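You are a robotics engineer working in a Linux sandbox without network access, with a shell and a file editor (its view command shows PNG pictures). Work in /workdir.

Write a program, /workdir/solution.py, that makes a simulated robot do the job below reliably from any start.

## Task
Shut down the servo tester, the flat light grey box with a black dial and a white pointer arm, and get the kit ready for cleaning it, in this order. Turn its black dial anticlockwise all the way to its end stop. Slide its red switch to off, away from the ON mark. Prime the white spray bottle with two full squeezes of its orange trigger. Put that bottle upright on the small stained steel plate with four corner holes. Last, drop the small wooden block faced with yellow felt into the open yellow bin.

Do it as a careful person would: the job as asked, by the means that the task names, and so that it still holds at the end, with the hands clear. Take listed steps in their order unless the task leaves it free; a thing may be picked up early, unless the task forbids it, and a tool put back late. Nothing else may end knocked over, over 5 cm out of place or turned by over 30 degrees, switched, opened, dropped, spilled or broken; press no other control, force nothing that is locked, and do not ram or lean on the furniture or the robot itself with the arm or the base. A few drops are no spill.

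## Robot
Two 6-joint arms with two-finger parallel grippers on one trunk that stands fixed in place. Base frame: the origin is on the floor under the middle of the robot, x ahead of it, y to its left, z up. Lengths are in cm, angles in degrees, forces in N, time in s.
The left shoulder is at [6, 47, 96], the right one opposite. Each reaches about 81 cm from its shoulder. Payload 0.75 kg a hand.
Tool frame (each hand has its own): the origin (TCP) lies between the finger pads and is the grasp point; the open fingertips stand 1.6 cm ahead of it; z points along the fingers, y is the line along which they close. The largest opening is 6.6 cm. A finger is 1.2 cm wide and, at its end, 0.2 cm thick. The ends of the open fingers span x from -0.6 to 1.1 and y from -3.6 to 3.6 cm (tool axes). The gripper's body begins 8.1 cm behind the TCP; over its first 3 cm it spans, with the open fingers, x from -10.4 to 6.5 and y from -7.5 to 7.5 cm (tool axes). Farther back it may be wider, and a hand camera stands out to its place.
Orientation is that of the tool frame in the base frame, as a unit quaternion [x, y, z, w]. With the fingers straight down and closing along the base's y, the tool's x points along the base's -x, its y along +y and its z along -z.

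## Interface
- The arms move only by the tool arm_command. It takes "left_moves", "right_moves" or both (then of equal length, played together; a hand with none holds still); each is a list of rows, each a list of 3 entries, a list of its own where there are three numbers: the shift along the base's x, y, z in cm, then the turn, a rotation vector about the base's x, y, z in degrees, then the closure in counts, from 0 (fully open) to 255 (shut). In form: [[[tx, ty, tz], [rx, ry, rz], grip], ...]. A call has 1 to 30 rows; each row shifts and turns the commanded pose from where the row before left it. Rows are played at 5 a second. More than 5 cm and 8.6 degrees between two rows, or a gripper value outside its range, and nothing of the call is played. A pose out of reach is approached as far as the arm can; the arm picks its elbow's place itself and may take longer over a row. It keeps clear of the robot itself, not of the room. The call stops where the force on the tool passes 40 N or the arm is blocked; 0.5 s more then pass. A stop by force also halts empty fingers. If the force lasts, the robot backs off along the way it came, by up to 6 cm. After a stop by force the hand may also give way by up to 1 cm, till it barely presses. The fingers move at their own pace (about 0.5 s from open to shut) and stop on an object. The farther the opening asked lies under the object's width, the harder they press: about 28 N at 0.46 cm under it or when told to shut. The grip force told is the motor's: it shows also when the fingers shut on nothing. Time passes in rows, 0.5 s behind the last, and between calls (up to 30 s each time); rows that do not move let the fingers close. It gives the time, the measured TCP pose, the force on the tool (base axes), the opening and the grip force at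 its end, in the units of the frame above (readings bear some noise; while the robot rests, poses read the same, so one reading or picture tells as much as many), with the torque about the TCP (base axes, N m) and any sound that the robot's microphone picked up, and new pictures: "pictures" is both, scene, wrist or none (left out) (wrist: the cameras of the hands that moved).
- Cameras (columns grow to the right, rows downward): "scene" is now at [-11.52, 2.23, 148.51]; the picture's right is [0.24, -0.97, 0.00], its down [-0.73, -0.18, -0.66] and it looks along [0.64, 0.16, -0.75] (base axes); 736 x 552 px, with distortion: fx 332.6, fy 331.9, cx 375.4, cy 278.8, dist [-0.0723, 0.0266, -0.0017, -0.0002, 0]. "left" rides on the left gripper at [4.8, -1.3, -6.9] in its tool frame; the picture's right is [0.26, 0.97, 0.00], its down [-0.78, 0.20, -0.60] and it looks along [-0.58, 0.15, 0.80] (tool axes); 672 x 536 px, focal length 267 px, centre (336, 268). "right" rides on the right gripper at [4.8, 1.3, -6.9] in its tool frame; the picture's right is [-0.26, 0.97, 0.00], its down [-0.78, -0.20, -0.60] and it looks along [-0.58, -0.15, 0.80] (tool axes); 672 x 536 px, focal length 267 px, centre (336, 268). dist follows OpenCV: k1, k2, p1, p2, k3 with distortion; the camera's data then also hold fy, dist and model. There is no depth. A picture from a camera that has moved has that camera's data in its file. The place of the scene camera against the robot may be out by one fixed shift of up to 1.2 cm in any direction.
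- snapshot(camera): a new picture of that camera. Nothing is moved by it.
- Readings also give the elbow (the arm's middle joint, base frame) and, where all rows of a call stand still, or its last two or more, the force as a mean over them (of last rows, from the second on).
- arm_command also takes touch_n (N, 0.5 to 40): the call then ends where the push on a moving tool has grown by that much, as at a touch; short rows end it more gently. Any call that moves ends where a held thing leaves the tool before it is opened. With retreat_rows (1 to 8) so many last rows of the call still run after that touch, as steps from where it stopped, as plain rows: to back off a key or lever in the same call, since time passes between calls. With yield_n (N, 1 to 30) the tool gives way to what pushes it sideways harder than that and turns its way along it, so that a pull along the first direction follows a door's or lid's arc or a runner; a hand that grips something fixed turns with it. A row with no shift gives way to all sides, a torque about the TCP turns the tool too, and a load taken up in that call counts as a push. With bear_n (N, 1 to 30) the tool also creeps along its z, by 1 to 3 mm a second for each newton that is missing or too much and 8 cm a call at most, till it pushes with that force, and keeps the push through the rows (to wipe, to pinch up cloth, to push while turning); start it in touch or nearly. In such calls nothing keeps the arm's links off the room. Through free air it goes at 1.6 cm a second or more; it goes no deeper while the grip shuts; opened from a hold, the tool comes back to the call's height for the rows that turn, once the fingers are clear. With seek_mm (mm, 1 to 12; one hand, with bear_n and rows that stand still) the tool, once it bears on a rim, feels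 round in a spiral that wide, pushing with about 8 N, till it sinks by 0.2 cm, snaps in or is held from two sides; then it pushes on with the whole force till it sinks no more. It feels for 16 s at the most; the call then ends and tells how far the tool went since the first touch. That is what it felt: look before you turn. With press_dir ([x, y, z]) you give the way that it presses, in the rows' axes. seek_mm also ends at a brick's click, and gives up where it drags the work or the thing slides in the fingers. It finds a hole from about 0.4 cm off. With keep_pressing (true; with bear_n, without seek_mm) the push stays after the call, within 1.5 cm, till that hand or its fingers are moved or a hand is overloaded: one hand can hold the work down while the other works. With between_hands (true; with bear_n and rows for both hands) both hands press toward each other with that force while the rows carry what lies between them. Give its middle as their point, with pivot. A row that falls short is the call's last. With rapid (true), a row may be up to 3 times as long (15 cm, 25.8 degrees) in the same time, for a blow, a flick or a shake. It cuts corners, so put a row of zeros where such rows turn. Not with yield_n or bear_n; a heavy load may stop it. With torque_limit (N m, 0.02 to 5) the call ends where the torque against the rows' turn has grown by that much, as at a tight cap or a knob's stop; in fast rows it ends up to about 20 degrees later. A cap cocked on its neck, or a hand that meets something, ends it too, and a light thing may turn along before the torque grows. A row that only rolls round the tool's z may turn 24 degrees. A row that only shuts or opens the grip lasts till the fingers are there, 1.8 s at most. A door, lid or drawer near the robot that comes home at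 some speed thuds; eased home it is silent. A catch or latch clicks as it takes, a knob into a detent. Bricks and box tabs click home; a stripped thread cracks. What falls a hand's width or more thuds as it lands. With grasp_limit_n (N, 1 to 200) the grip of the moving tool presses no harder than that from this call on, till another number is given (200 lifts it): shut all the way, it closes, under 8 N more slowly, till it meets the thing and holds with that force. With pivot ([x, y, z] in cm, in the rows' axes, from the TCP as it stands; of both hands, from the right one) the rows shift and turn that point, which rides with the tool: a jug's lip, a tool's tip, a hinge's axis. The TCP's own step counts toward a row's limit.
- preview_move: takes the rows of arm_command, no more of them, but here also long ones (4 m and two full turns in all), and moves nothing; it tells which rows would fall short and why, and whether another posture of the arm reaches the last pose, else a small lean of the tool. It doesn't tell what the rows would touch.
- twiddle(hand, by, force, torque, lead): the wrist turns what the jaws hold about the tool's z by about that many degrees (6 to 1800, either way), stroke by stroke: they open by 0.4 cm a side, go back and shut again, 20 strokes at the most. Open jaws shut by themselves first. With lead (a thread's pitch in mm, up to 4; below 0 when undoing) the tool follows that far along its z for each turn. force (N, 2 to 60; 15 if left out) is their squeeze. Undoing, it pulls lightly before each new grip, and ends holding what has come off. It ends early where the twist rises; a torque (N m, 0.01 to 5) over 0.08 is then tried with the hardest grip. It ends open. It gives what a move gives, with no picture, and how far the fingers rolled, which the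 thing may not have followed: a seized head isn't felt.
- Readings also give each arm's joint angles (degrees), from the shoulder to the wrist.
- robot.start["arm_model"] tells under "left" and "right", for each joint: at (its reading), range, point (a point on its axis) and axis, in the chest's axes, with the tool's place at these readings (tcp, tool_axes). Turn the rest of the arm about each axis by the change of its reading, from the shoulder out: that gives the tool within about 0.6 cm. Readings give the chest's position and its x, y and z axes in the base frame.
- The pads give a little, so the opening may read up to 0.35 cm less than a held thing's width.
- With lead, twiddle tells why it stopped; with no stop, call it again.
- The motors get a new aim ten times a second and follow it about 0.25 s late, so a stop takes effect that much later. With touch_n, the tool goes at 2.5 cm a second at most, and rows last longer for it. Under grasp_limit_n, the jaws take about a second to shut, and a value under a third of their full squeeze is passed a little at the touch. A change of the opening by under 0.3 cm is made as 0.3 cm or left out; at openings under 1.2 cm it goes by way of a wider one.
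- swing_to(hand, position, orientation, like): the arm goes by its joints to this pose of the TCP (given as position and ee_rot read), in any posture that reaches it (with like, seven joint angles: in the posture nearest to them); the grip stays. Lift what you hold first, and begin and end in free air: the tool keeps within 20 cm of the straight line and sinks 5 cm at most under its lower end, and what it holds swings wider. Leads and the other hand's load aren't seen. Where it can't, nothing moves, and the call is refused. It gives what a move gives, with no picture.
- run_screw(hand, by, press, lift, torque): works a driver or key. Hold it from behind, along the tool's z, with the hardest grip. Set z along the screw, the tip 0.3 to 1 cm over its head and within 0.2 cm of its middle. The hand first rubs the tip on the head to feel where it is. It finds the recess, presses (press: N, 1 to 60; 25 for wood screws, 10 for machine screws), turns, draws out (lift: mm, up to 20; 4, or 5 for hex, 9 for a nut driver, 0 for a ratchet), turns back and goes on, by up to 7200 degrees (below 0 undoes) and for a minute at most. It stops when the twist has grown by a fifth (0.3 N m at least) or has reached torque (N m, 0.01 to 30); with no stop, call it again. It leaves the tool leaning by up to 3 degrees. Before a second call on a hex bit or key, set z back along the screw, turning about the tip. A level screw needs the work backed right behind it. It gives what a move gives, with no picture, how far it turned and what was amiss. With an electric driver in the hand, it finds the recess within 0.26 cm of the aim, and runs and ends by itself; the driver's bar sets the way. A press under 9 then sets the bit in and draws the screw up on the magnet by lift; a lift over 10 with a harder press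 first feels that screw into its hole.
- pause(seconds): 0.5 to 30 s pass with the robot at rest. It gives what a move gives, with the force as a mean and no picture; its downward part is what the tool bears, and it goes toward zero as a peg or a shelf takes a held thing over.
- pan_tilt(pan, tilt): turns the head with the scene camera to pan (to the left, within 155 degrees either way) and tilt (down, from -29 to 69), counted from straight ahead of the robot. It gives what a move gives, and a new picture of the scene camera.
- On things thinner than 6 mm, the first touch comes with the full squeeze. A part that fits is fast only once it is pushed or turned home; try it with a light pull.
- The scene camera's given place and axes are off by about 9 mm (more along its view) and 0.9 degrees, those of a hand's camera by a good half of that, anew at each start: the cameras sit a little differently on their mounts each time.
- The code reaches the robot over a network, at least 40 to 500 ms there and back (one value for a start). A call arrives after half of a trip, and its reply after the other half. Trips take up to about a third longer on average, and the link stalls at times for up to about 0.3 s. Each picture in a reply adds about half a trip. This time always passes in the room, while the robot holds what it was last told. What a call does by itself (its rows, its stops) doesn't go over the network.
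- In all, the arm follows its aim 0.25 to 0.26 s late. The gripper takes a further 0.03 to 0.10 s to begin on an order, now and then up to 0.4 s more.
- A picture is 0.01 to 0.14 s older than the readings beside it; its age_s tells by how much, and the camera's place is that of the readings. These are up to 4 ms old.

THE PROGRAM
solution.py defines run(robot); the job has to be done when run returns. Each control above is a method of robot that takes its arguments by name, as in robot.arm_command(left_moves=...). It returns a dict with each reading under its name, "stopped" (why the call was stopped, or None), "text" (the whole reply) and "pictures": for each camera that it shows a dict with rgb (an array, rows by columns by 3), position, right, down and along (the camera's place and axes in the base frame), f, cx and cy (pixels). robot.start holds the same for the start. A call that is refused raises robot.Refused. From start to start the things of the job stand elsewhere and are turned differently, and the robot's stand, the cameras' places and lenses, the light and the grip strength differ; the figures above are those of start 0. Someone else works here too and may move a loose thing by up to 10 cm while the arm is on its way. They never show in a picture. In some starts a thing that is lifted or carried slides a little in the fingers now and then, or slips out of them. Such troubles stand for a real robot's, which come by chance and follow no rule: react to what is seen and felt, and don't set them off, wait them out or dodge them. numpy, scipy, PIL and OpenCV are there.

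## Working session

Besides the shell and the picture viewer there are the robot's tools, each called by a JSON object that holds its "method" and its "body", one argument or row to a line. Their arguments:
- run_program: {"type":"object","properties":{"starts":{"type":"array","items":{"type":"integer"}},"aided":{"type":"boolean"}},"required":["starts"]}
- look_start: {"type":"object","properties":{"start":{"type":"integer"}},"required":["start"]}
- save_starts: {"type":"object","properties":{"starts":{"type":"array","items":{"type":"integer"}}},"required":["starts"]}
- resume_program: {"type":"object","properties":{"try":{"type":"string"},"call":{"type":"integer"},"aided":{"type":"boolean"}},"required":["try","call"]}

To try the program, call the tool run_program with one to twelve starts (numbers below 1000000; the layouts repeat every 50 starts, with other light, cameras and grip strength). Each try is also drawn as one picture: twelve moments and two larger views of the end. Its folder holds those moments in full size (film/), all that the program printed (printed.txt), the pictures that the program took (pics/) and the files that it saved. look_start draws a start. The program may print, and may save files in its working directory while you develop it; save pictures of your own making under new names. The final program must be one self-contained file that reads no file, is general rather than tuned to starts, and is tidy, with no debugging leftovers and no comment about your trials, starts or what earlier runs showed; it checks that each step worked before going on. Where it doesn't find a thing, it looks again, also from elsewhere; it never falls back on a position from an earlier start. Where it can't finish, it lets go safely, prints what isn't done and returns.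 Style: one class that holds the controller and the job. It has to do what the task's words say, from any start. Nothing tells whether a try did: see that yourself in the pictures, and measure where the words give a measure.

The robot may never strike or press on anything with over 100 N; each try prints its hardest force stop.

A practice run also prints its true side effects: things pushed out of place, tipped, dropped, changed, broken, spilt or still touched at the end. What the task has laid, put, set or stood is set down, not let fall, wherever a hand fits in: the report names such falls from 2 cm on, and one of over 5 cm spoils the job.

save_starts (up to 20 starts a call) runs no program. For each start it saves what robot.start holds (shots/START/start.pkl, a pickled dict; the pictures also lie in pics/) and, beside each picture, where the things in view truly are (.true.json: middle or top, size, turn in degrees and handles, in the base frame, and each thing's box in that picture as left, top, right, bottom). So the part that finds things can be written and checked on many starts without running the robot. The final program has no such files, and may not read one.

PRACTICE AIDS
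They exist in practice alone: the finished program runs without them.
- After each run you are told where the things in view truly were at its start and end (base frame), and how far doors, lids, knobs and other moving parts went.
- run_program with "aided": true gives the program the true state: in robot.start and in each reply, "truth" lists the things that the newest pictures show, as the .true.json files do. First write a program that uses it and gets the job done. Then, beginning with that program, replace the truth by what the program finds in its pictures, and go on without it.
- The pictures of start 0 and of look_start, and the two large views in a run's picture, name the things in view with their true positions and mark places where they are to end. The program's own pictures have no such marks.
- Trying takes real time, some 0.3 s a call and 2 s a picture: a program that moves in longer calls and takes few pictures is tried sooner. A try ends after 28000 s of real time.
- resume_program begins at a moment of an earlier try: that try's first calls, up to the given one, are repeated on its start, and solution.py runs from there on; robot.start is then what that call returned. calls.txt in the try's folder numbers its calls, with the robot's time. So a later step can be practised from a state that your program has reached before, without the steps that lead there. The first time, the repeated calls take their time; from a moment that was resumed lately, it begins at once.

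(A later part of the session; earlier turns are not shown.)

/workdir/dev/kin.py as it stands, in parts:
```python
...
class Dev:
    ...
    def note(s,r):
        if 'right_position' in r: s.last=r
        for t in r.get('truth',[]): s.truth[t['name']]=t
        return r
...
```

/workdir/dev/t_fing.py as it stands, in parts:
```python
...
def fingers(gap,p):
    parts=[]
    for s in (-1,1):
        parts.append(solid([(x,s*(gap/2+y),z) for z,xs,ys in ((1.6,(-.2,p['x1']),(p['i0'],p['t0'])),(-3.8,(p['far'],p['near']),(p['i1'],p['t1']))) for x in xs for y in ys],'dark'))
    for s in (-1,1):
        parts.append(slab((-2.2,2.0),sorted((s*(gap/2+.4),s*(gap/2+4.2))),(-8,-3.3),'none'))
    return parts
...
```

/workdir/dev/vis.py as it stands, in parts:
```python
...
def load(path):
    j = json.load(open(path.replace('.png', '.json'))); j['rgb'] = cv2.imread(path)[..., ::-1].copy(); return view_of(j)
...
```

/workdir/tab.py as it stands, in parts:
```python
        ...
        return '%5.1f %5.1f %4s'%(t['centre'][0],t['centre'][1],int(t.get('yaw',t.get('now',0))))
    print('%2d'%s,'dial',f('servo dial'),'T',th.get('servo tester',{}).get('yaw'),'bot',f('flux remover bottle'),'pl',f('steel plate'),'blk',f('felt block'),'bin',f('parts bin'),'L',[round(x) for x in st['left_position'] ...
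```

View /workdir/m.png

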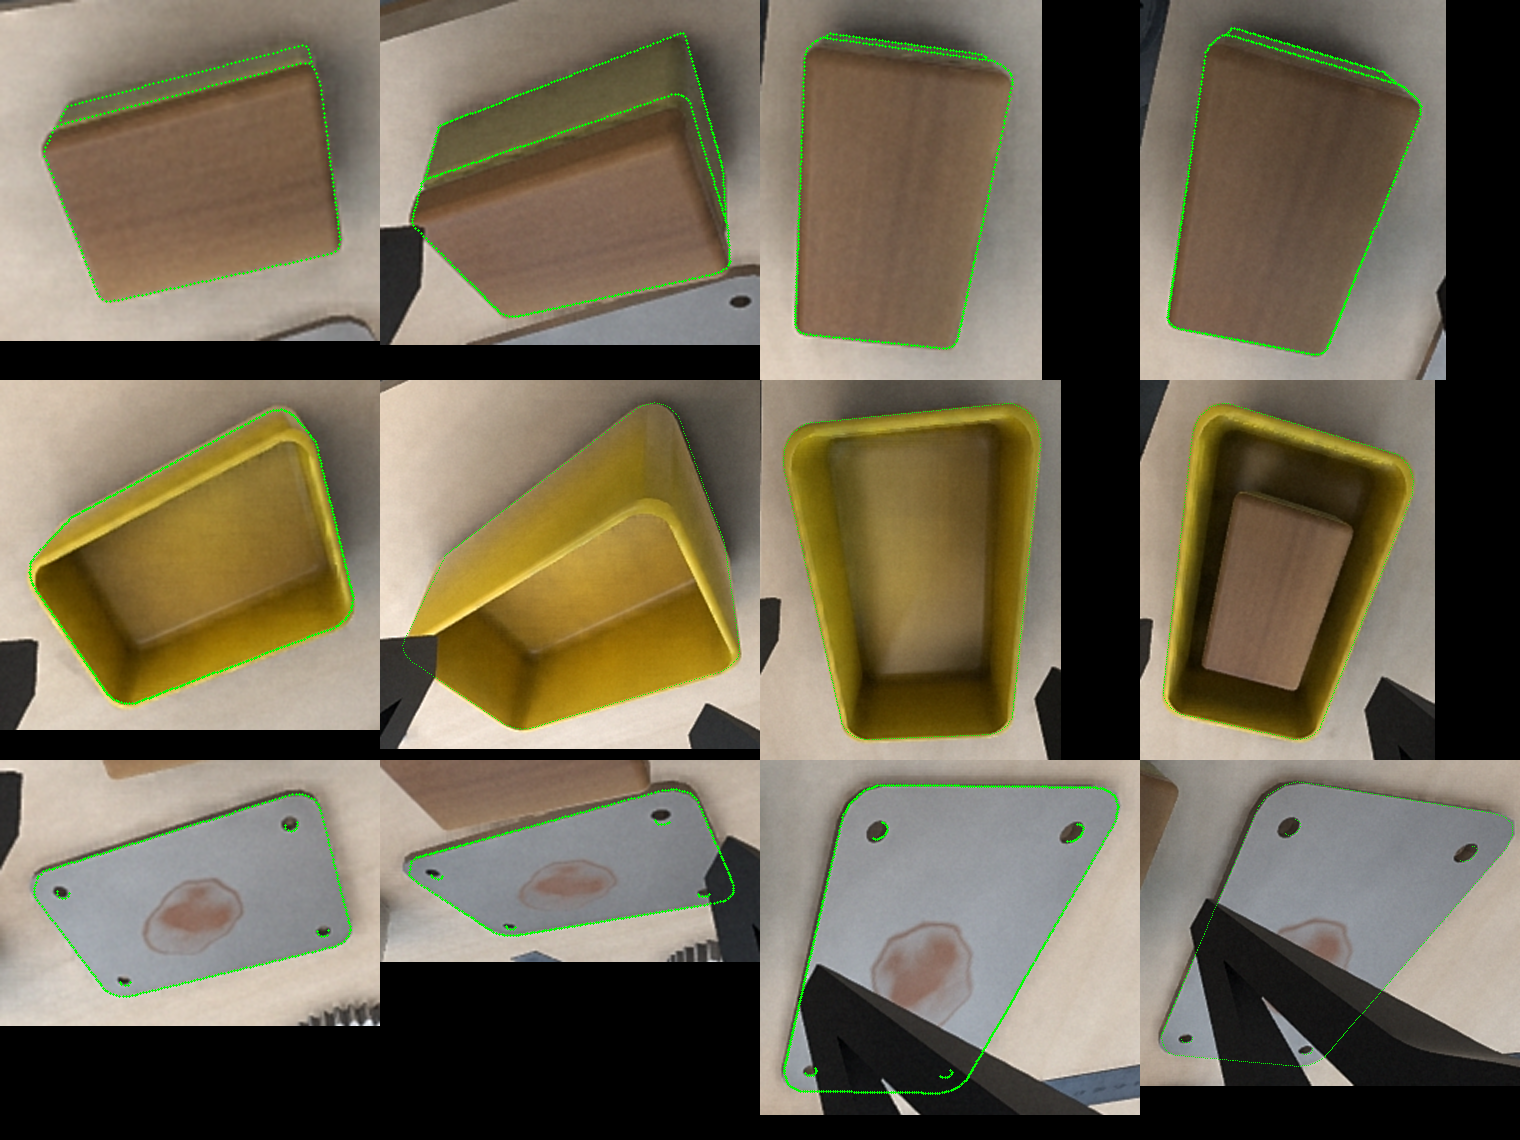

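```bash
mkdir -p /workdir/src; cd /workdir; cat > src/a_base.py <<'EOF'
"""Shut down the servo tester and get the cleaning kit ready.

Things are found by fitting the outlines of simple solid models to the pictures: first in the
scene picture, then more finely, again and again, with the camera of the hand that works on them.
Lengths are in cm, angles in degrees, poses are 4 x 4 matrices in the base frame.
"""
from itertools import product
from types import SimpleNamespace as Record

import cv2
import numpy as np
from numpy.linalg import inv, norm
from scipy.spatial import ConvexHull
from scipy.spatial.transform import Rotation

# ---------------------------------------------------------------- poses


def shift(x, y=0.0, z=0.0):
    pose = np.eye(4)
    pose[:3, 3] = x if np.ndim(x) else (x, y, z)
    return pose


def turn(axis, degrees):
    i, j = {'x': (1, 2), 'y': (2, 0), 'z': (0, 1)}[axis]
    c, s = np.cos(np.radians(degrees)), np.sin(np.radians(degrees))
    pose = np.eye(4)
    pose[i, i], pose[i, j], pose[j, i], pose[j, j] = c, -s, s, c
    return pose


def twist(six):
    """Pose (or a stack of poses) from a shift and a rotation vector."""
    six = np.asarray(six, float)
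    pose = np.tile(np.eye(4), six.shape[:-1] + (1, 1))
    pose[..., :3, :3] = Rotation.from_rotvec(np.radians(six[..., 3:])).as_matrix()
    pose[..., :3, 3] = six[..., :3]
    return pose


def step_between(a, b):
    """Shift and rotation vector, in base axes, that lead from pose a to pose b."""
    spin = Rotation.from_matrix(b[:3, :3] @ a[:3, :3].T).as_rotvec(degrees=True)
    return b[:3, 3] - a[:3, 3], spin


def apply(pose, points):
    return np.asarray(points) @ np.swapaxes(pose[..., :3, :3], -1, -2) + pose[..., None, :3, 3]


def bearing(vector):
    return np.degrees(np.arctan2(vector[1], vector[0]))


def wrap(degrees, period=360):
    return (degrees + period / 2) % period - period / 2


def tilt_of(pose):
    return np.degrees(np.arccos(np.clip(pose[2, 2], -1, 1)))


def tool_pose(position, heading, lean):
    """Fingers closing level, pointing down and raised by lean toward the heading."""
    return shift(position) @ turn('z', heading) @ turn('y', 180 - lean)


# ---------------------------------------------------------------- models

BENCH_Z = 90.0

# How a material differs from what lies round it, as weights on log red, green and blue.
# Any other material shows by contrast of whatever kind.
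CONTRAST = {'black': (-0.6, -0.6, -0.6), 'panel': (-6, 0, 6.5), 'red': (1.6, -1.6, 0),
            'orange': (1.6, 0, -1.6), 'yellow': (0, 2, -2.3), 'wood': (2, -0.5, -2.5)}


def solid(points, material):
    hull = ConvexHull(np.asarray(points, float))
    return Record(points=hull.points[hull.vertices], material=material,
                  planes=np.unique(hull.equations.round(5), axis=0))


def slab(x, y, z, material, radius=0.0):
    """Box over the given ranges, its upright edges rounded by radius."""
    angles = np.radians(np.arange(11.25, 360, 22.5))
    ring = [[np.where(v > 0, high - radius, low + radius) + 1.02 * radius * v
             for v, (low, high) in ((np.cos(a), x), (np.sin(a), y))] for a in angles]
    return solid([(*point, level) for point in ring for level in z], material)


def lathe(x, y, rings, material, power=2.0):
    """Upright round body; a ring is (z, radius) or (z, half length, half width)."""
    angles = np.radians(np.arange(0, 360, 15))
    c, s = (np.sign(v) * abs(v) ** (2 / power) for v in (np.cos(angles), np.sin(angles)))
    return solid(np.vstack([np.c_[x + r[1] * c, y + r[-1] * s, np.full(len(c), r[0])]
                            for r in rings]), material)


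def prism(profile, half_width, material):
    return solid([(x, y, z) for x, z in profile for y in (-half_width, half_width)], material)


DIAL = np.array([-0.6, 3.9, 4.65])
SWITCH_ON = np.array([-2.4, 7.4, 4.32])
SWITCH_TRAVEL = 1.0


def tester_model(slid=0.0):
    x, y, z = SWITCH_ON - (slid, 0, 0)
    knob = [(DIAL[2] + 0.55 * np.sin(a), 1.2 * np.cos(a))
            for a in np.radians([-70, -40, -15, 15, 40, 70])]
    return [slab((-5, 5), (-8.5, 8.5), (0, 3.05), 'black', 0.3),
            slab((-4.95, 4.95), (-8.45, 8.45), (3, 3.2), 'panel', 0.3),
            slab((-4.58, -2.64), (-6.84, -0.77), (3.1, 3.33), 'black', 0.08),
            lathe(-3.5, 0.78, [(3.1, 0.88), (3.54, 0.88)], 'black'),
            slab((-4.18, -1.62), (6.68, 8.33), (3.1, 3.31), 'black', 0.15),
            slab((-1.13, 0.74), (-5.68, -1.02), (3.1, 5.3), 'black'),
            lathe(*DIAL[:2], [(3.1, 0.52), (DIAL[2], 0.52)], 'black'),
            lathe(*DIAL[:2], knob, 'black'),
            slab((x - 0.57, x + 0.57), (y - 0.75, y + 0.75), (3.2, z), 'red', 0.15)]


def bottle_model():
    """Origin under the neck, x toward the nozzle."""
    body = [(0, 3.8, 2.25), (0.5, 4.19, 2.6), (7.7, 4.19, 2.6), (8.9, 3.89, 2.45), (13.67, 1.49, 1.44)]
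    return [lathe(0, 0, body, 'white', 2.3),
            lathe(0, 0, [(12, 1.39), (16.44, 1.39)], 'white'),
            prism([(-4.06, 18.46), (-3.66, 18.36), (-1.9, 19.2), (-2.5, 22.5), (-3.2, 21.5)], 1.1, 'white'),
            prism([(-1.9, 19.2), (1, 19.3), (4.49, 20.3), (4.49, 22.2), (4.2, 22.5), (-2.4, 22.5)],
                  1.1, 'white'),
            lathe(0, 0, [(18.15, 1.0), (19.5, 1.0)], 'orange'),
            lathe(0, 0, [(16.44, 1.55), (18.25, 1.55)], 'orange'),
            slab((4.4, 5.94), (-0.63, 0.63), (20.69, 22.27), 'orange'),
            prism([(3.39, 20.3), (3.92, 20.3), (4.64, 17.83), (4.09, 17.83)], 0.59, 'orange'),
            prism([(3.91, 15.72), (4.32, 15.72), (4.64, 17.83), (4.09, 17.83)], 0.59, 'orange')]


def plate_model():
    holes = [lathe(x, y, [(0.3, 0.38), (0.51, 0.38)], 'black') for x in (-5.9, 5.9) for y in (-3.5, 3.5)]
    return [slab((-7.35, 7.35), (-4.85, 4.85), (0, 0.5), 'steel', 1.2)] + holes


def block_model():
    top = np.vstack([slab((-3.5, 3.5), (-2.25, 2.25), (2.2, 3.4), 'wood', 0.35).points,
                     slab((-3.2, 3.2), (-1.95, 1.95), (3.6, 3.7), 'wood', 0.2).points])
    return [slab((-3.42, 3.42), (-2.12, 2.12), (0, 2.2), 'felt', 0.1), solid(top, 'wood')]


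def bin_model():
    return [solid(np.vstack([slab((-5.5, 5.5), (-3.4, 3.4), (0, 1), 'yellow', 1).points,
                             slab((-5.6, 5.6), (-3.6, 3.6), (4, 5.2), 'yellow', 1).points]), 'yellow')]


def finger_model(gap):
    """Both fingers in the tool frame; their roots only hide things."""
    sections = ((1.6, (-0.2, 0.77), (0.01, 0.16)), (-3.8, (-2.1, 1.83), (0.52, 2.58)))
    blades = [solid([(x, side * (gap / 2 + y), z) for z, xs, ys in sections for x in xs for y in ys],
                    'black') for side in (-1, 1)]
    roots = [slab((-2.2, 2), sorted(side * (gap / 2 + y) for y in (0.4, 4.2)), (-8, -3.3), None)
             for side in (-1, 1)]
    return blades + roots


# ---------------------------------------------------------------- pictures


def view_of(picture):
    pose = shift(np.array(picture['position'], float))
    axes = np.array([picture['right'], picture['down'], picture['along']]).T
    pose[:3, :3] = Rotation.from_matrix(axes).as_matrix()
    smooth = cv2.GaussianBlur(picture['rgb'].astype(np.float32), (0, 0), 0.7)
    hidden = np.ones(smooth.shape[:2], np.uint8)
    hidden[4:-4, 4:-4] = 0
    return Record(log=np.log(smooth + 15), hidden=hidden, pose=pose,
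                  focus=np.array([picture['f'], picture.get('fy', picture['f'])]),
                  centre=np.array([picture['cx'], picture['cy']]),
                  dist=np.array(picture.get('dist', np.zeros(5)), float))


def project(view, points):
    """Pixels of points that are given in the camera's frame."""
    depth = np.maximum(points[..., 2], 0.5)
    x, y = points[..., 0] / depth, points[..., 1] / depth
    if view.dist.any():
        k1, k2, p1, p2, k3 = view.dist
        r = np.minimum(x * x + y * y, 3)
        k = 1 + r * (k1 + r * (k2 + r * k3))
        x, y = x * k + 2 * p1 * x * y + p2 * (r + 2 * x * x), y * k + p1 * (r + 2 * y * y) + 2 * p2 * x * y
    return np.stack([x, y], -1) * view.focus + view.centre


def sample(image, pixels):
    grid = np.atleast_2d(pixels[..., 0]).astype(np.float32), np.atleast_2d(pixels[..., 1]).astype(np.float32)
    values = cv2.remap(image, *grid, cv2.INTER_LINEAR, borderMode=cv2.BORDER_REPLICATE)
    return values.reshape(pixels.shape[:-1] + image.shape[2:])


def hide(view, parts, placed, rim):
    """Mark what the parts cover as not to be used; placed is their pose in the camera's frame."""
    for part in parts:
        hull = cv2.convexHull(project(view, apply(placed, part.points)).astype(np.int32))
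        cv2.fillConvexPoly(view.hidden, hull, 1)
        cv2.polylines(view.hidden, [hull], True, 1, 2 * rim)


def first_hit(parts, eye, targets):
    """Number of the part that the ray from the eye through each target meets first, or -1."""
    depth = np.full((len(parts) + 1, len(targets)), 1e9)
    for i, part in enumerate(parts):
        slope = (targets - eye) @ part.planes[:, :3].T
        meet = -(part.planes[:, :3] @ eye + part.planes[:, 3]) / np.where(abs(slope) < 1e-9, 1e-9, slope)
        near, far = np.where(slope < 0, meet, 0).max(1), np.where(slope >= 0, meet, np.inf).min(1)
        depth[i + 1] = np.where(near < far, near, np.inf)
    return depth.argmin(0) - 1


def outline(parts, view, placed, count):
    """Points on the model's visible edges, their outward directions in the picture and their contrasts."""
    edges = [np.zeros((1, 9))]
    for i, part in enumerate(parts):
        corners = apply(placed, part.points)
        if part.material and corners[:, 2].min() > 0.6:
            pixels = project(view, corners)
            a = cv2.convexHull(pixels.astype(np.float32), returnPoints=False).ravel()
            b = np.roll(a, -1)
            edges.append(np.c_[part.points[a], part.points[b], pixels[b] - pixels[a], np.full(len(a), i)])
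    edges = np.vstack(edges)
    lengths = norm(edges[:, 6:8], axis=1) + 1e-9
    ends = np.cumsum(lengths)
    along = np.arange(0.5, ends[-1], max(1.5, ends[-1] / count))
    k = np.searchsorted(ends, along)
    share = ((ends[k] - along) / lengths[k])[:, None]
    points = edges[k, :3] * share + edges[k, 3:6] * (1 - share)
    normals = edges[k][:, [7, 6]] * [1, -1] / lengths[k, None]
    owner = edges[k, 8].astype(int)
    pixel = (np.c_[normals, np.zeros(len(k))] * apply(placed, points)[:, 2:] / view.focus[0]) @ placed[:3, :3]
    eye = inv(placed)[:3, 3]
    inside, outside = first_hit(parts, eye, points - 0.5 * pixel), first_hit(parts, eye, points + pixel)
    materials = np.array([part.material or '' for part in parts] + [''])
    keep = (inside == owner) & (outside < owner) & (materials[outside] != materials[owner])
    weights = np.array([CONTRAST.get(part.material, (0, 0, 0)) for part in parts], np.float32)
    return points[keep], normals[keep], weights[owner[keep]]


def edge_strength(step, weights):
    """How well the steps in log colour, inside minus outside, suit the contrasts: -1 to 1."""
    plain = 0.6 * abs(step).sum(-1) + 3 * abs(step[..., 0] - step[..., 2])
    return np.tanh(1.5 * np.where(weights.any(-1), (step * weights).sum(-1), plain))


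def find_edges(view, pixels, normals, weights, reach):
    """Distance to the likeliest edge along each normal, and its strength."""
    offsets = np.arange(-reach - 2, reach + 3.0)
    profile = sample(view.log, pixels[:, None] + offsets[:, None] * normals[:, None])
    response = edge_strength(0.1 * (profile[:, :-2] - profile[:, 2:]), weights[:, None])
    before, peak, after, offsets = response[:, :-2], response[:, 1:-1], response[:, 2:], offsets[2:-2]
    strength = np.where((peak >= before) & (peak > after), np.tanh(10 * peak.clip(0)), 0)
    best = np.arange(len(pixels)), (strength * np.exp(-(offsets / reach) ** 2)).argmax(1)
    bend = np.minimum((before - 2 * peak + after)[best], -1e-7)
    return offsets[best[1]] + np.clip(0.5 * (before - after)[best] / bend, -0.5, 0.5), strength[best]


def scatter(parts, view, place, cov, count, blur, rng):
    """Try many states drawn from cov; place maps states to the model's poses in the camera's frame.

    Gives the states with their merits, best first.
    """
    states = rng.standard_normal((count, len(cov))) @ np.linalg.cholesky(cov).T
    points, normals, weights = outline(parts, view, place(np.zeros(len(cov))), 200)
    if len(points) < 10:
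        return states, np.zeros(count)
    pixels = project(view, apply(place(states), points))
    step = sample(view.log, pixels - blur * normals) - sample(view.log, pixels + blur * normals)
    merit = np.where(sample(view.hidden, pixels), 0.25, edge_strength(step, weights)).mean(1)
    order = np.argsort(-merit)
    return states[order], merit[order]


def refine(parts, view, place, cov, state, reaches):
    """Pull the model's outline onto the picture's edges, against a prior of zero mean."""
    prior, nudges = inv(cov), 0.01 * np.eye(len(cov))
    for reach in reaches:
        points, normals, weights = outline(parts, view, place(state), 500)
        pixels = project(view, apply(place(state), points))
        seen = sample(view.hidden, pixels) == 0 if len(points) else np.zeros(0, bool)
        if seen.sum() < 15:
            return Record(state=state, cov=cov, score=0.0, seen=0.0)
        points, normals, weights, pixels = points[seen], normals[seen], weights[seen], pixels[seen]
        miss, strength = find_edges(view, pixels, normals, weights, reach)
        slope = ((project(view, apply(place(state + nudges), points)) - pixels) * normals).sum(-1).T / 0.01
        change = np.zeros(len(cov))
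        for scale in np.geomspace(reach, max(reach / 4, 0.7), 4):
            weight = 0.1 * strength ** 2 / (1 + ((miss - slope @ change) / scale) ** 2) ** 2
            information = slope.T @ (slope * weight[:, None]) + prior
            change = np.linalg.solve(information, slope.T @ (weight * miss) - prior @ state)
        state = state + change
    score = np.mean(strength * np.exp(-((miss - slope @ change) / 1.5) ** 2))
    return Record(state=state, cov=inv(information), score=score, seen=seen.mean())
EOF
cat > dev/lib.py <<'EOF'
import sys,json,pickle,glob,os,time
import numpy as np, cv2
np.set_printoptions(linewidth=200,suppress=True,precision=2)
def source(*names):
    return '\n\n'.join(open(f'/workdir/src/{n}.py').read() for n in names)
def pic(path):
    j=json.load(open(path.replace('.png','.json'))); j['rgb']=cv2.imread(path)[...,::-1].copy(); return j
def truth(s):
    th={}
    for c in ['left','right','scene']:
        for t in json.load(open(f'/workdir/shots/{s}/pics/000_{c}.true.json'))['things']: th[t['name']]=t
    return th
NAMES=dict(tester='servo tester',bottle='flux remover bottle',plate='steel plate',block='felt block',bin='parts bin')
def true_pose(G,th,name):
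    shift,turn=G['shift'],G['turn']
    if name=='tester' and 'servo tester' not in th:
        c=th['servo dial']['centre']; return shift(c[0]+.6,c[1]-3.9,90)
    t=th[NAMES[name]]; T=shift(t['centre'][0],t['centre'][1],90)
    if name=='tester': return T@turn('z',t['yaw']+90)
    if name=='bottle': return T@turn('z',t['yaw']+180)@shift(-.8)
    return T@turn('z',t['yaw'])
def draw(G,parts,view,placed,size=300,pad=10):
    P,N,W=G['outline'](parts,view,placed,700); uv=G['project'](view,G['apply'](placed,P)); h,w=view.log.shape[:2]
    uv=uv[(uv>0).all(1)&(uv<[w,h]).all(1)]
    rgb=(np.exp(view.log)-15).clip(0,255); rgb[view.hidden>0]=rgb[view.hidden>0]*[1,1,.5]+[0,0,60]; rgb=rgb.astype('u1')
    if len(uv)<2: uv=np.array([[0,0],[w,h]])
    l,t=np.maximum(uv.min(0)-pad,0).astype(int); r,b=np.minimum(uv.max(0)+pad,[w,h]).astype(int); S=size/max(r-l,b-t)
    im=cv2.resize(rgb[t:b,l:r,::-1],None,fx=S,fy=S,interpolation=cv2.INTER_CUBIC)
    for p in uv: cv2.circle(im,tuple(((p-[l,t]+.5)*S).astype(int).tolist()),0,(0,255,0),-1)
    return im
def label(im,text):
    cv2.putText(im,text,(2,12),0,.42,(0,0,0),3); cv2.putText(im,text,(2,12),0,.42,(0,255,255),1); return im
def sheet(ims,out,cols):
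    h=max(i.shape[0] for i in ims); w=max(i.shape[1] for i in ims); M=np.zeros((((len(ims)+cols-1)//cols)*h,cols*w,3),'u1')
    for k,i in enumerate(ims): M[k//cols*h:k//cols*h+i.shape[0],k%cols*w:k%cols*w+i.shape[1]]=i
    cv2.imwrite(out,M)
EOF
cat > dev/t_col.py <<'EOF'
import sys; sys.path.insert(0,'/workdir/dev')
from lib import *
exec(source('a_base')); G=globals(); rng=np.random.default_rng(0)
models=dict(tester=tester_model(),bottle=bottle_model(),plate=plate_model(),block=block_model(),bin=bin_model())
col={}
for s in range(30):
    th=truth(s); v=view_of(pic(f'shots/{s}/pics/000_scene.png')); out=''
    g=np.array([(x,y,90) for x in range(48,66,1) for y in range(-40,41,1)],float); c=sample(v.log,project(v,apply(inv(v.pose),g))); c=c[c.sum(1)>np.median(c.sum(1))]; table=np.median(c,0)
    for n,parts in models.items():
        try: T=true_pose(G,th,n)
        except KeyError: continue
        place=lambda x: inv(v.pose)@T@twist(np.asarray(x)@np.eye(6)[[0,1,5]]); cov=np.diag([1.5,1.5,5.])**2
        st,m=scatter(parts,v,place,cov,300,1.5,rng); r=max((refine(parts,v,place,cov,x,(4,3,2,2)) for x in st[:2]),key=lambda r:r.score)
        e=(v.pose@place(r.state))[:2,3]-T[:2,3]
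        out+=' | %s %.2f/%.2f %4.1f %4.1f %3.0f'%(n[:3],m[0],r.score,*e,r.state[2])
        if r.score>.4:
            pl=place(r.state); pts=np.vstack([p.points for p in parts]); uv=project(v,apply(pl,pts)); lo,hi=pts.min(0),pts.max(0); P=rng.uniform(lo,hi,(3000,3))
            k=first_hit(parts,inv(pl)[:3,3],P); c=sample(v.log,project(v,apply(pl,P)))-table
            for mat in set(p.material for p in parts):
                w=np.array([i>=0 and parts[i].material==mat for i in k])
                if w.sum()>3: col.setdefault((n,mat),[]).append(np.median(c[w],0))
    print('%2d'%s,(np.exp(table)-15).round(),out)
A=np.array([[1/3,1/3,1/3],[1,-1,0],[0,1,-1]])
for k,c in col.items():
    c=np.array(c)@A.T; print(k,len(c),'med',np.median(c,0),'lo',np.percentile(c,5,axis=0),'hi',np.percentile(c,95,axis=0))
EOF
time python dev/t_col.py
```

```text
 0 [221. 214. 208.]  | tes 0.58/0.46  1.6 -1.6  -0 | bot 0.63/0.48  1.7 -1.3  -1 | pla 0.64/0.49  1.7 -0.8  -1 | blo 0.78/0.60  1.8 -0.8   0 | bin 0.95/0.58  1.6 -0.9   1
 1 [194. 186. 177.]  | tes 0.56/0.48  0.9 -0.5  -2 | bot 0.65/0.53  1.2 -0.7  -2 | pla 0.72/0.50  2.6 -0.6  -1 | blo 0.83/0.69  3.4 -0.2  -1 | bin 0.80/0.58  3.5  0.1  -1
 2 [144. 140. 134.]  | tes 0.56/0.42  0.9  0.4   0 | bot 0.49/0.33  0.3  0.2   0 | pla 0.71/0.60  1.4 -0.2  -0 | blo 0.79/0.58  1.3 -0.2  -0 | bin 0.91/0.50  1.7 -0.3   1
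 3 [187. 175. 165.]  | tes 0.65/0.53 -0.6 -0.9   0 | bot 0.76/0.53 -0.5 -0.8  -1 | pla 0.70/0.53 -0.9 -0.5   1 | blo 0.72/0.60 -0.8 -0.6   0 | bin 0.92/0.45 -0.8 -0.5   1
 4 [208. 204. 202.]  | tes 0.62/0.42  0.4  0.6  -1 | bot 0.62/0.44  0.6  0.0  -0 | pla 0.68/0.62  1.5  0.5  -1 | blo 0.79/0.65  1.3  0.4  -0 | bin 0.97/0.62  1.2  0.7  -1
 5 [164. 153. 145.]  | tes 0.72/0.55  0.8  1.4  -0 | bot 0.69/0.54  1.1  1.2   0 | pla 0.70/0.52  1.1  1.6   0 | blo 0.79/0.72  1.1  1.6  -0 | bin 0.96/0.58  1.2  2.2  -1
 6 [155. 145. 134.]  | tes 0.74/0.59  1.4 -0.2   0 | bot 0.60/0.49  1.7  0.6  -0 | pla 0.76/0.61  1.1  0.5   1 | blo 0.79/0.71  0.7  1.3   0 | bin 0.96/0.66  0.4  1.4   1
 7 [180. 166. 153.]  | tes 0.61/0.54 -0.4 -0.6   0 | bot 0.66/0.44 -0.2 -0.0  -1 | pla 0.72/0.59 -0.6  0.1   1 | blo 0.79/0.61 -0.9  0.1   0 | bin 0.94/0.44 -0.6  0.2  -1
 8 [234. 219. 200.]  | tes 0.43/0.53  1.7  2.1  -0 | bot 0.71/0.50  1.6  1.8  -1 | pla 0.61/0.66  2.1  2.2   0 | blo 0.77/0.68  1.7  2.1  -0 | bin 0.89/0.59  1.5  2.4   1
 9 [173. 174. 162.]  | tes 0.68/0.50 -1.0 -0.3  -1 | bot 0.54/0.44 -0.4 -0.4  -2 | pla 0.65/0.51 -0.5  0.1  -1 | blo 0.82/0.67 -0.3  0.3  -0 | bin 0.96/0.59  0.1  0.8   2
10 [211. 200. 194.]  | tes 0.69/0.53  2.1 -0.9   0 | bot 0.71/0.52  1.5 -0.6  -0 | pla 0.68/0.52  1.0  0.6   0 | blo 0.81/0.66  1.5 -0.5  -1 | bin 0.94/0.58  0.7 -1.1   0
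11 [165. 148. 136.]  | tes 0.63/0.50 -0.8 -0.5  -0 | bot 0.67/0.50 -0.3 -0.8   1 | pla 0.74/0.59 -0.7 -0.4  -1 | blo 0.81/0.66 -0.5 -0.5   0 | bin 0.96/0.55 -0.4 -0.1   0
12 [170. 167. 162.]  | tes 0.64/0.47 -2.0  0.8   0 | bot 0.70/0.54 -1.7  0.5  -0 | pla 0.77/0.71 -2.2  0.5  -0 | blo 0.75/0.65 -1.8  0.5   0 | bin 0.89/0.47 -2.4  0.4  -1
13 [203. 196. 186.]  | tes 0.65/0.46  0.7 -1.1  -0 | bot 0.74/0.49  0.3 -1.3  -1 | pla 0.66/0.54  0.4  0.4   0 | blo 0.71/0.63  0.9 -1.2   0 | bin 0.91/0.39  1.0 -1.1   0
14 [187. 187. 183.]  | tes 0.44/0.51  1.8 -2.2   1 | bot 0.61/0.46  1.0 -1.3  -0 | pla 0.77/0.57  1.0 -1.1   1 | blo 0.63/0.53  0.9 -1.3  -0 | bin 0.92/0.50  0.0 -1.5   1
15 [202. 193. 184.]  | tes 0.66/0.54 -0.0 -1.7  -0 | bot 0.58/0.43  0.0 -1.5   2 | pla 0.69/0.58  0.3 -1.0  -0 | blo 0.83/0.73  0.1 -1.2  -0 | bin 0.97/0.59  0.3 -0.7   2
16 [185. 177. 169.]  | tes 0.38/0.31  3.3 -0.4  -0 | bot 0.46/0.27 -0.1 -0.6  -0 | pla 0.62/0.48  3.4  0.4   0 | blo 0.59/0.64  2.8  0.5  -0 | bin 0.90/0.54  2.4  1.2  -0
17 [188. 189. 186.]  | tes 0.68/0.50  0.2 -0.4   0 | bot 0.76/0.54  0.2 -0.5   1 | pla 0.54/0.42 -0.2 -0.5  -0 | blo 0.79/0.57  0.4 -0.5   0 | bin 0.91/0.46  0.6 -0.4  -1
18 [175. 168. 164.]  | tes 0.69/0.53  0.9  0.9   1 | bot 0.70/0.53  0.1  0.9   2 | pla 0.71/0.69 -0.0  0.6   1 | blo 0.83/0.64  0.2  0.5  -0 | bin 0.91/0.47  0.3  0.7   0
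19 [183. 166. 152.]  | tes 0.62/0.54  1.3  2.1   1 | bot 0.64/0.43  0.8  1.8  -0 | pla 0.58/0.44  0.1  1.9   1 | blo 0.85/0.71  0.1  1.7   0 | bin 0.92/0.51 -1.1  1.2  -1
20 [223. 219. 217.]  | tes 0.59/0.47 -0.1 -1.4   1 | bot 0.68/0.52 -0.2 -0.8   2 | pla 0.69/0.61 -1.2 -0.5   0 | blo 0.86/0.74 -1.1 -0.5  -0 | bin 0.96/0.50 -1.2 -0.1   2
21 [233. 211. 192.]  | tes 0.45/0.37 -2.9  2.4  -2 | bot 0.53/0.30 -0.2  0.5  -1 | pla 0.71/0.63 -1.9  1.4   0 | blo 0.82/0.69 -1.1  1.1  -1 | bin 0.93/0.47 -0.7  1.4   1
22 [188. 178. 169.]  | tes 0.73/0.57  1.7 -0.8   1 | bot 0.74/0.52  1.1 -0.1   1 | pla 0.66/0.57  0.5 -0.0   1 | blo 0.78/0.73  0.8 -0.1   0 | bin 0.91/0.48 -0.6 -0.3   0
23 [182. 171. 163.]  | tes 0.47/0.41  1.7  2.0  -0 | bot 0.71/0.43  1.7  1.7  -0 | pla 0.69/0.49  2.4  1.9  -1 | blo 0.50/0.28  0.3  2.2   0 | bin 0.65/0.40  2.4  2.6  -0
24 [200. 189. 178.]  | tes 0.54/0.53  3.5 -0.7  -1 | bot 0.68/0.31  3.5 -0.5  -0 | pla 0.35/0.27  0.7 -0.2  -0 | blo 0.66/0.48 -0.5  0.3  -0 | bin 0.51/0.78  4.8  1.4  -0
25 [219. 208. 202.]  | tes 0.63/0.50 -0.6 -0.2  -0 | bot 0.66/0.52 -0.4 -0.1  -0 | pla 0.68/0.57 -0.7 -0.0  -0 | blo 0.84/0.70 -0.3  0.1  -0 | bin 0.94/0.52  0.1  0.4   1
26 [183. 168. 162.]  | tes 0.59/0.54 -1.4 -3.0  -0 | bot 0.61/0.52 -1.2 -2.9   0 | pla 0.67/0.49 -1.1 -2.8  -0 | blo 0.78/0.69 -1.1 -2.8  -0 | bin 0.82/0.43 -1.2 -2.4  -0
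27 [217. 215. 216.]  | tes 0.57/0.46  1.4 -0.6   0 | bot 0.45/0.31  1.1  0.1   0 | pla 0.74/0.60  0.5  0.2   1 | blo 0.80/0.64  0.6  0.2  -0 | bin 0.93/0.53 -0.1 -0.0  -0
28 [185. 176. 167.]  | tes 0.60/0.50  2.2 -2.6  -0 | bot 0.65/0.37  1.3 -1.6   0 | pla 0.60/0.43  2.2 -1.2   1 | blo 0.77/0.62  2.1 -1.4   0 | bin 0.95/0.53  1.5 -1.4  -0
29 [141. 129. 119.]  | tes 0.60/0.44  2.0 -0.5  -1 | bot 0.45/0.25  0.4 -0.1  -0 | pla 0.71/0.63  1.9 -0.3  -0 | blo 0.78/0.59  2.1 -0.0   0 | bin 0.92/0.51  1.3 -0.5   1
('tester', 'red') 28 med [-0.64  0.5  -0.1 ] lo [-0.86  0.32 -0.12] hi [-0.47  0.67 -0.07]
('tester', 'panel') 28 med [ 0.06 -0.07 -0.07] lo [-0.09 -0.08 -0.07] hi [ 0.1  -0.05 -0.04]
('tester', 'black') 28 med [-0.71  0.1  -0.1 ] lo [-0.88  0.05 -0.13] hi [-0.65  0.14 -0.08]
('bottle', 'white') 23 med [-0.22 -0.04 -0.02] lo [-0.37 -0.05 -0.04] hi [-0.12 -0.02 -0.01]
('bottle', 'orange') 23 med [-0.77  0.33  0.62] lo [-0.97  0.13  0.09] hi [-0.43  0.37  0.74]
('plate', 'steel') 29 med [-0.32 -0.04 -0.07] lo [-0.39 -0.08 -0.11] hi [-0.22 -0.02 -0.06]
('plate', 'black') 29 med [-0.45 -0.04 -0.07] lo [-0.6  -0.08 -0.1 ] hi [-0.31 -0.02 -0.04]
('block', 'felt') 29 med [-0.78  0.05  0.3 ] lo [-0.85  0.01  0.2 ] hi [-0.59  0.07  0.35]
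('block', 'wood') 29 med [-0.55  0.19  0.17] lo [-0.61  0.15  0.1 ] hi [-0.48  0.21  0.2 ]
('bin', 'yellow') 29 med [-0.79  0.17  1.04] lo [-0.84  0.14  0.94] hi [-0.69  0.19  1.15]
real	0m5.835s
user	0m9.423s
sys	0m0.131s
```

```bash
cd /workdir; cat > src/b_arm.py <<'EOF'
# ---------------------------------------------------------------- arms

SIDE = {'left': -1, 'right': 1}
JOINT_LOW = np.array([-175, -104, 2, -175, -105, -175])
JOINT_HIGH = np.array([175, 70, 178, 175, 126, 175])
UPPER_ARM, FOREARM, HAND = np.array([6, 0, 30]), 30, 20
OPEN_GAP = 6.6


def shoulder(hand):
    return np.array([6, -47 * SIDE[hand], 96])


def links(hand, joints):
    """Poses of the elbow and of the tool."""
    swing, lift, bend, roll, pitch, spin = joints
    s = SIDE[hand]
    elbow = shift(shoulder(hand)) @ turn('z', s * swing) @ turn('y', lift) @ shift(UPPER_ARM)
    wrist = elbow @ turn('y', bend - 90) @ shift(FOREARM) @ turn('x', s * roll) @ turn('y', pitch)
    return elbow, wrist @ turn('x', s * spin) @ shift(HAND) @ turn('y', 90)


def solve(hand, pose, flip):
    """Joint angles for a tool pose, with the wrist pitched to the side that flip (1 or -1) gives.

    A pose out of reach gives the stretched arm.
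    """
    wrist = pose[:3, 3] - HAND * pose[:3, 2] - shoulder(hand)
    span, upper = norm(wrist), norm(UPPER_ARM)
    rise = np.degrees(np.arcsin(wrist[2] / span))
    above, below = (np.degrees(np.arccos(np.clip((a * a + span * span - b * b) / (2 * a * span), -1, 1)))
                    for a, b in ((upper, FOREARM), (FOREARM, upper)))
    lift = bearing(UPPER_ARM[::2]) - rise - above
    m = (turn('z', bearing(wrist)) @ turn('y', below - rise)).T @ pose @ turn('y', -90)
    pitch = flip * np.degrees(np.arccos(np.clip(m[0, 0], -1, 1)))
    roll, spin = bearing(flip * np.array([-m[2, 0], m[1, 0]])), bearing(flip * m[0, [2, 1]])
    s = SIDE[hand]
    return np.array([s * bearing(wrist), lift, 90 - rise + below - lift, s * roll, pitch, s * spin])


def wrist_radius(joints):
    lift, slope = np.radians([joints[1], joints[1] + joints[2]])
    return UPPER_ARM[0] * np.cos(lift) + UPPER_ARM[2] * np.sin(lift) + FOREARM * np.sin(slope)


def strain(joints):
    """How near the posture is to the end of a joint or of the reach, or to a singularity: 1 is too near."""
    room = min((joints - JOINT_LOW).min(), (JOINT_HIGH - joints).min())
    return max(0, (30 - room) / 25, (70 - joints[2]) / 42, (30 - abs(joints[4])) / 22,
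               (20 - wrist_radius(joints)) / 12)


def friction_band(joints):
    """How far each joint trails its command while it moves."""
    return np.array([0.17, 0.45 + 0.014 * wrist_radius(joints), 0.42, 0.12, 0.2, 0.15])


def sag(joints):
    """How far each joint's command lies off it to bear the arm's weight."""
    return np.array([0, -0.032 * (wrist_radius(joints) - 7), -0.4, 0, 0, 0])


def camera_mount(hand):
    s = SIDE[hand]
    pose = shift(4.8, 1.3 * s, -6.9)
    axes = [[-0.2555 * s, 0.9668, 0], [-0.7756, -0.205 * s, -0.597], [-0.5772, -0.1525 * s, 0.8022]]
    pose[:3, :3] = Rotation.from_matrix(np.transpose(axes)).as_matrix()
    return pose


# Balls (x, y, z, radius) in the tool frame that cover the gripper and, last, its open fingers.
GRIPPER_BALLS = np.array(
    [(x, y, -9.3, 1.9) for x in (-1.1, 1.1) for y in (-5.9, -3, 0, 3, 5.9)]
    + [(4.6, 0, -8.6, 2.3), (-5, 0, -11, 2.8), (-8, 0, -11, 2.8), (0, 0, -14, 4), (0, 0, -19, 4.2)]
    + [(0, side * y, z, r) for side in (-1, 1) for y, z, r in ((5, -5.5, 2.3), (4.4, -2.2, 1.6), (3.5, 0.7, 1))])
FINGER_BALLS = 6


def arm_balls(hand, joints):
    """Balls that cover forearm, gripper and fingers, in this order."""
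    elbow, tool = links(hand, joints)
    forearm = np.linspace(elbow[:3, 3], tool[:3, 3] - HAND * tool[:3, 2], 7)[:-1]
    return np.vstack([np.c_[forearm, np.full(6, 4)],
                      np.c_[apply(tool, GRIPPER_BALLS[:, :3]), GRIPPER_BALLS[:, 3]]])


def distance_to(thing, balls):
    """Least distance between a thing and the balls."""
    local = apply(inv(thing.pose), balls[:, :3])
    return min(((local @ part.planes[:, :3].T + part.planes[:, 3]).max(1) - balls[:, 3]).min()
               for part in thing.parts)
EOF
cat > dev/t_arm.py <<'EOF'
import sys; sys.path.insert(0,'/workdir/dev')
from lib import *
exec(source('a_base','b_arm')); G=globals(); import kin
rng=np.random.default_rng(0)
for i in range(200):
    q=rng.uniform([-80,-60,30,-170,-100,-170],[80,50,150,170,120,170]); h=['left','right'][i%2]
    T=links(h,q)[1]; p,R,e,w=kin.fk(h,q); assert abs(T[:3,3]-p).max()<1e-6 and abs(T[:3,:3]-R).max()<1e-6
    if wrist_radius(q)>3: assert abs(solve(h,T,np.sign(q[4]))-q).max()<1e-4,(q,solve(h,T,np.sign(q[4])))
assert abs(tool_pose([0,0,0],20,30)[:3,:3]-kin.tool(20,30)).max()<1e-9
ims=[]
fs=sorted(glob.glob('runs/005_start25/pics/*_left.png'))[1:]
for f,(hd,ln) in zip(fs,((0,0),(90,0),(-90,0),(45,70))):
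    P=pic(f); v=view_of(P); im=P['rgb'][...,::-1].copy(); im=(255*(im/255.)**.55).astype('u1')
    B=arm_balls('right',solve('right',tool_pose([22,-14,111.4],hd,ln),1)); X=apply(inv(v.pose),B[:,:3]); uv=project(v,X)
    im=cv2.resize(im,None,fx=2,fy=2)
    for u,x,b in zip(uv,X,B): cv2.circle(im,tuple((2*u).astype(int).tolist()),int(2*b[3]*267/x[2]),(0,255,0),1)
    c=(2*uv[6:].mean(0)).astype(int); ims.append(im[max(0,c[1]-220):c[1]+220,max(0,c[0]-220):c[0]+220])
sheet(ims,'m.png',4)
EOF
rm -f m.png; python dev/t_arm.py
```

```text
(no output)
```

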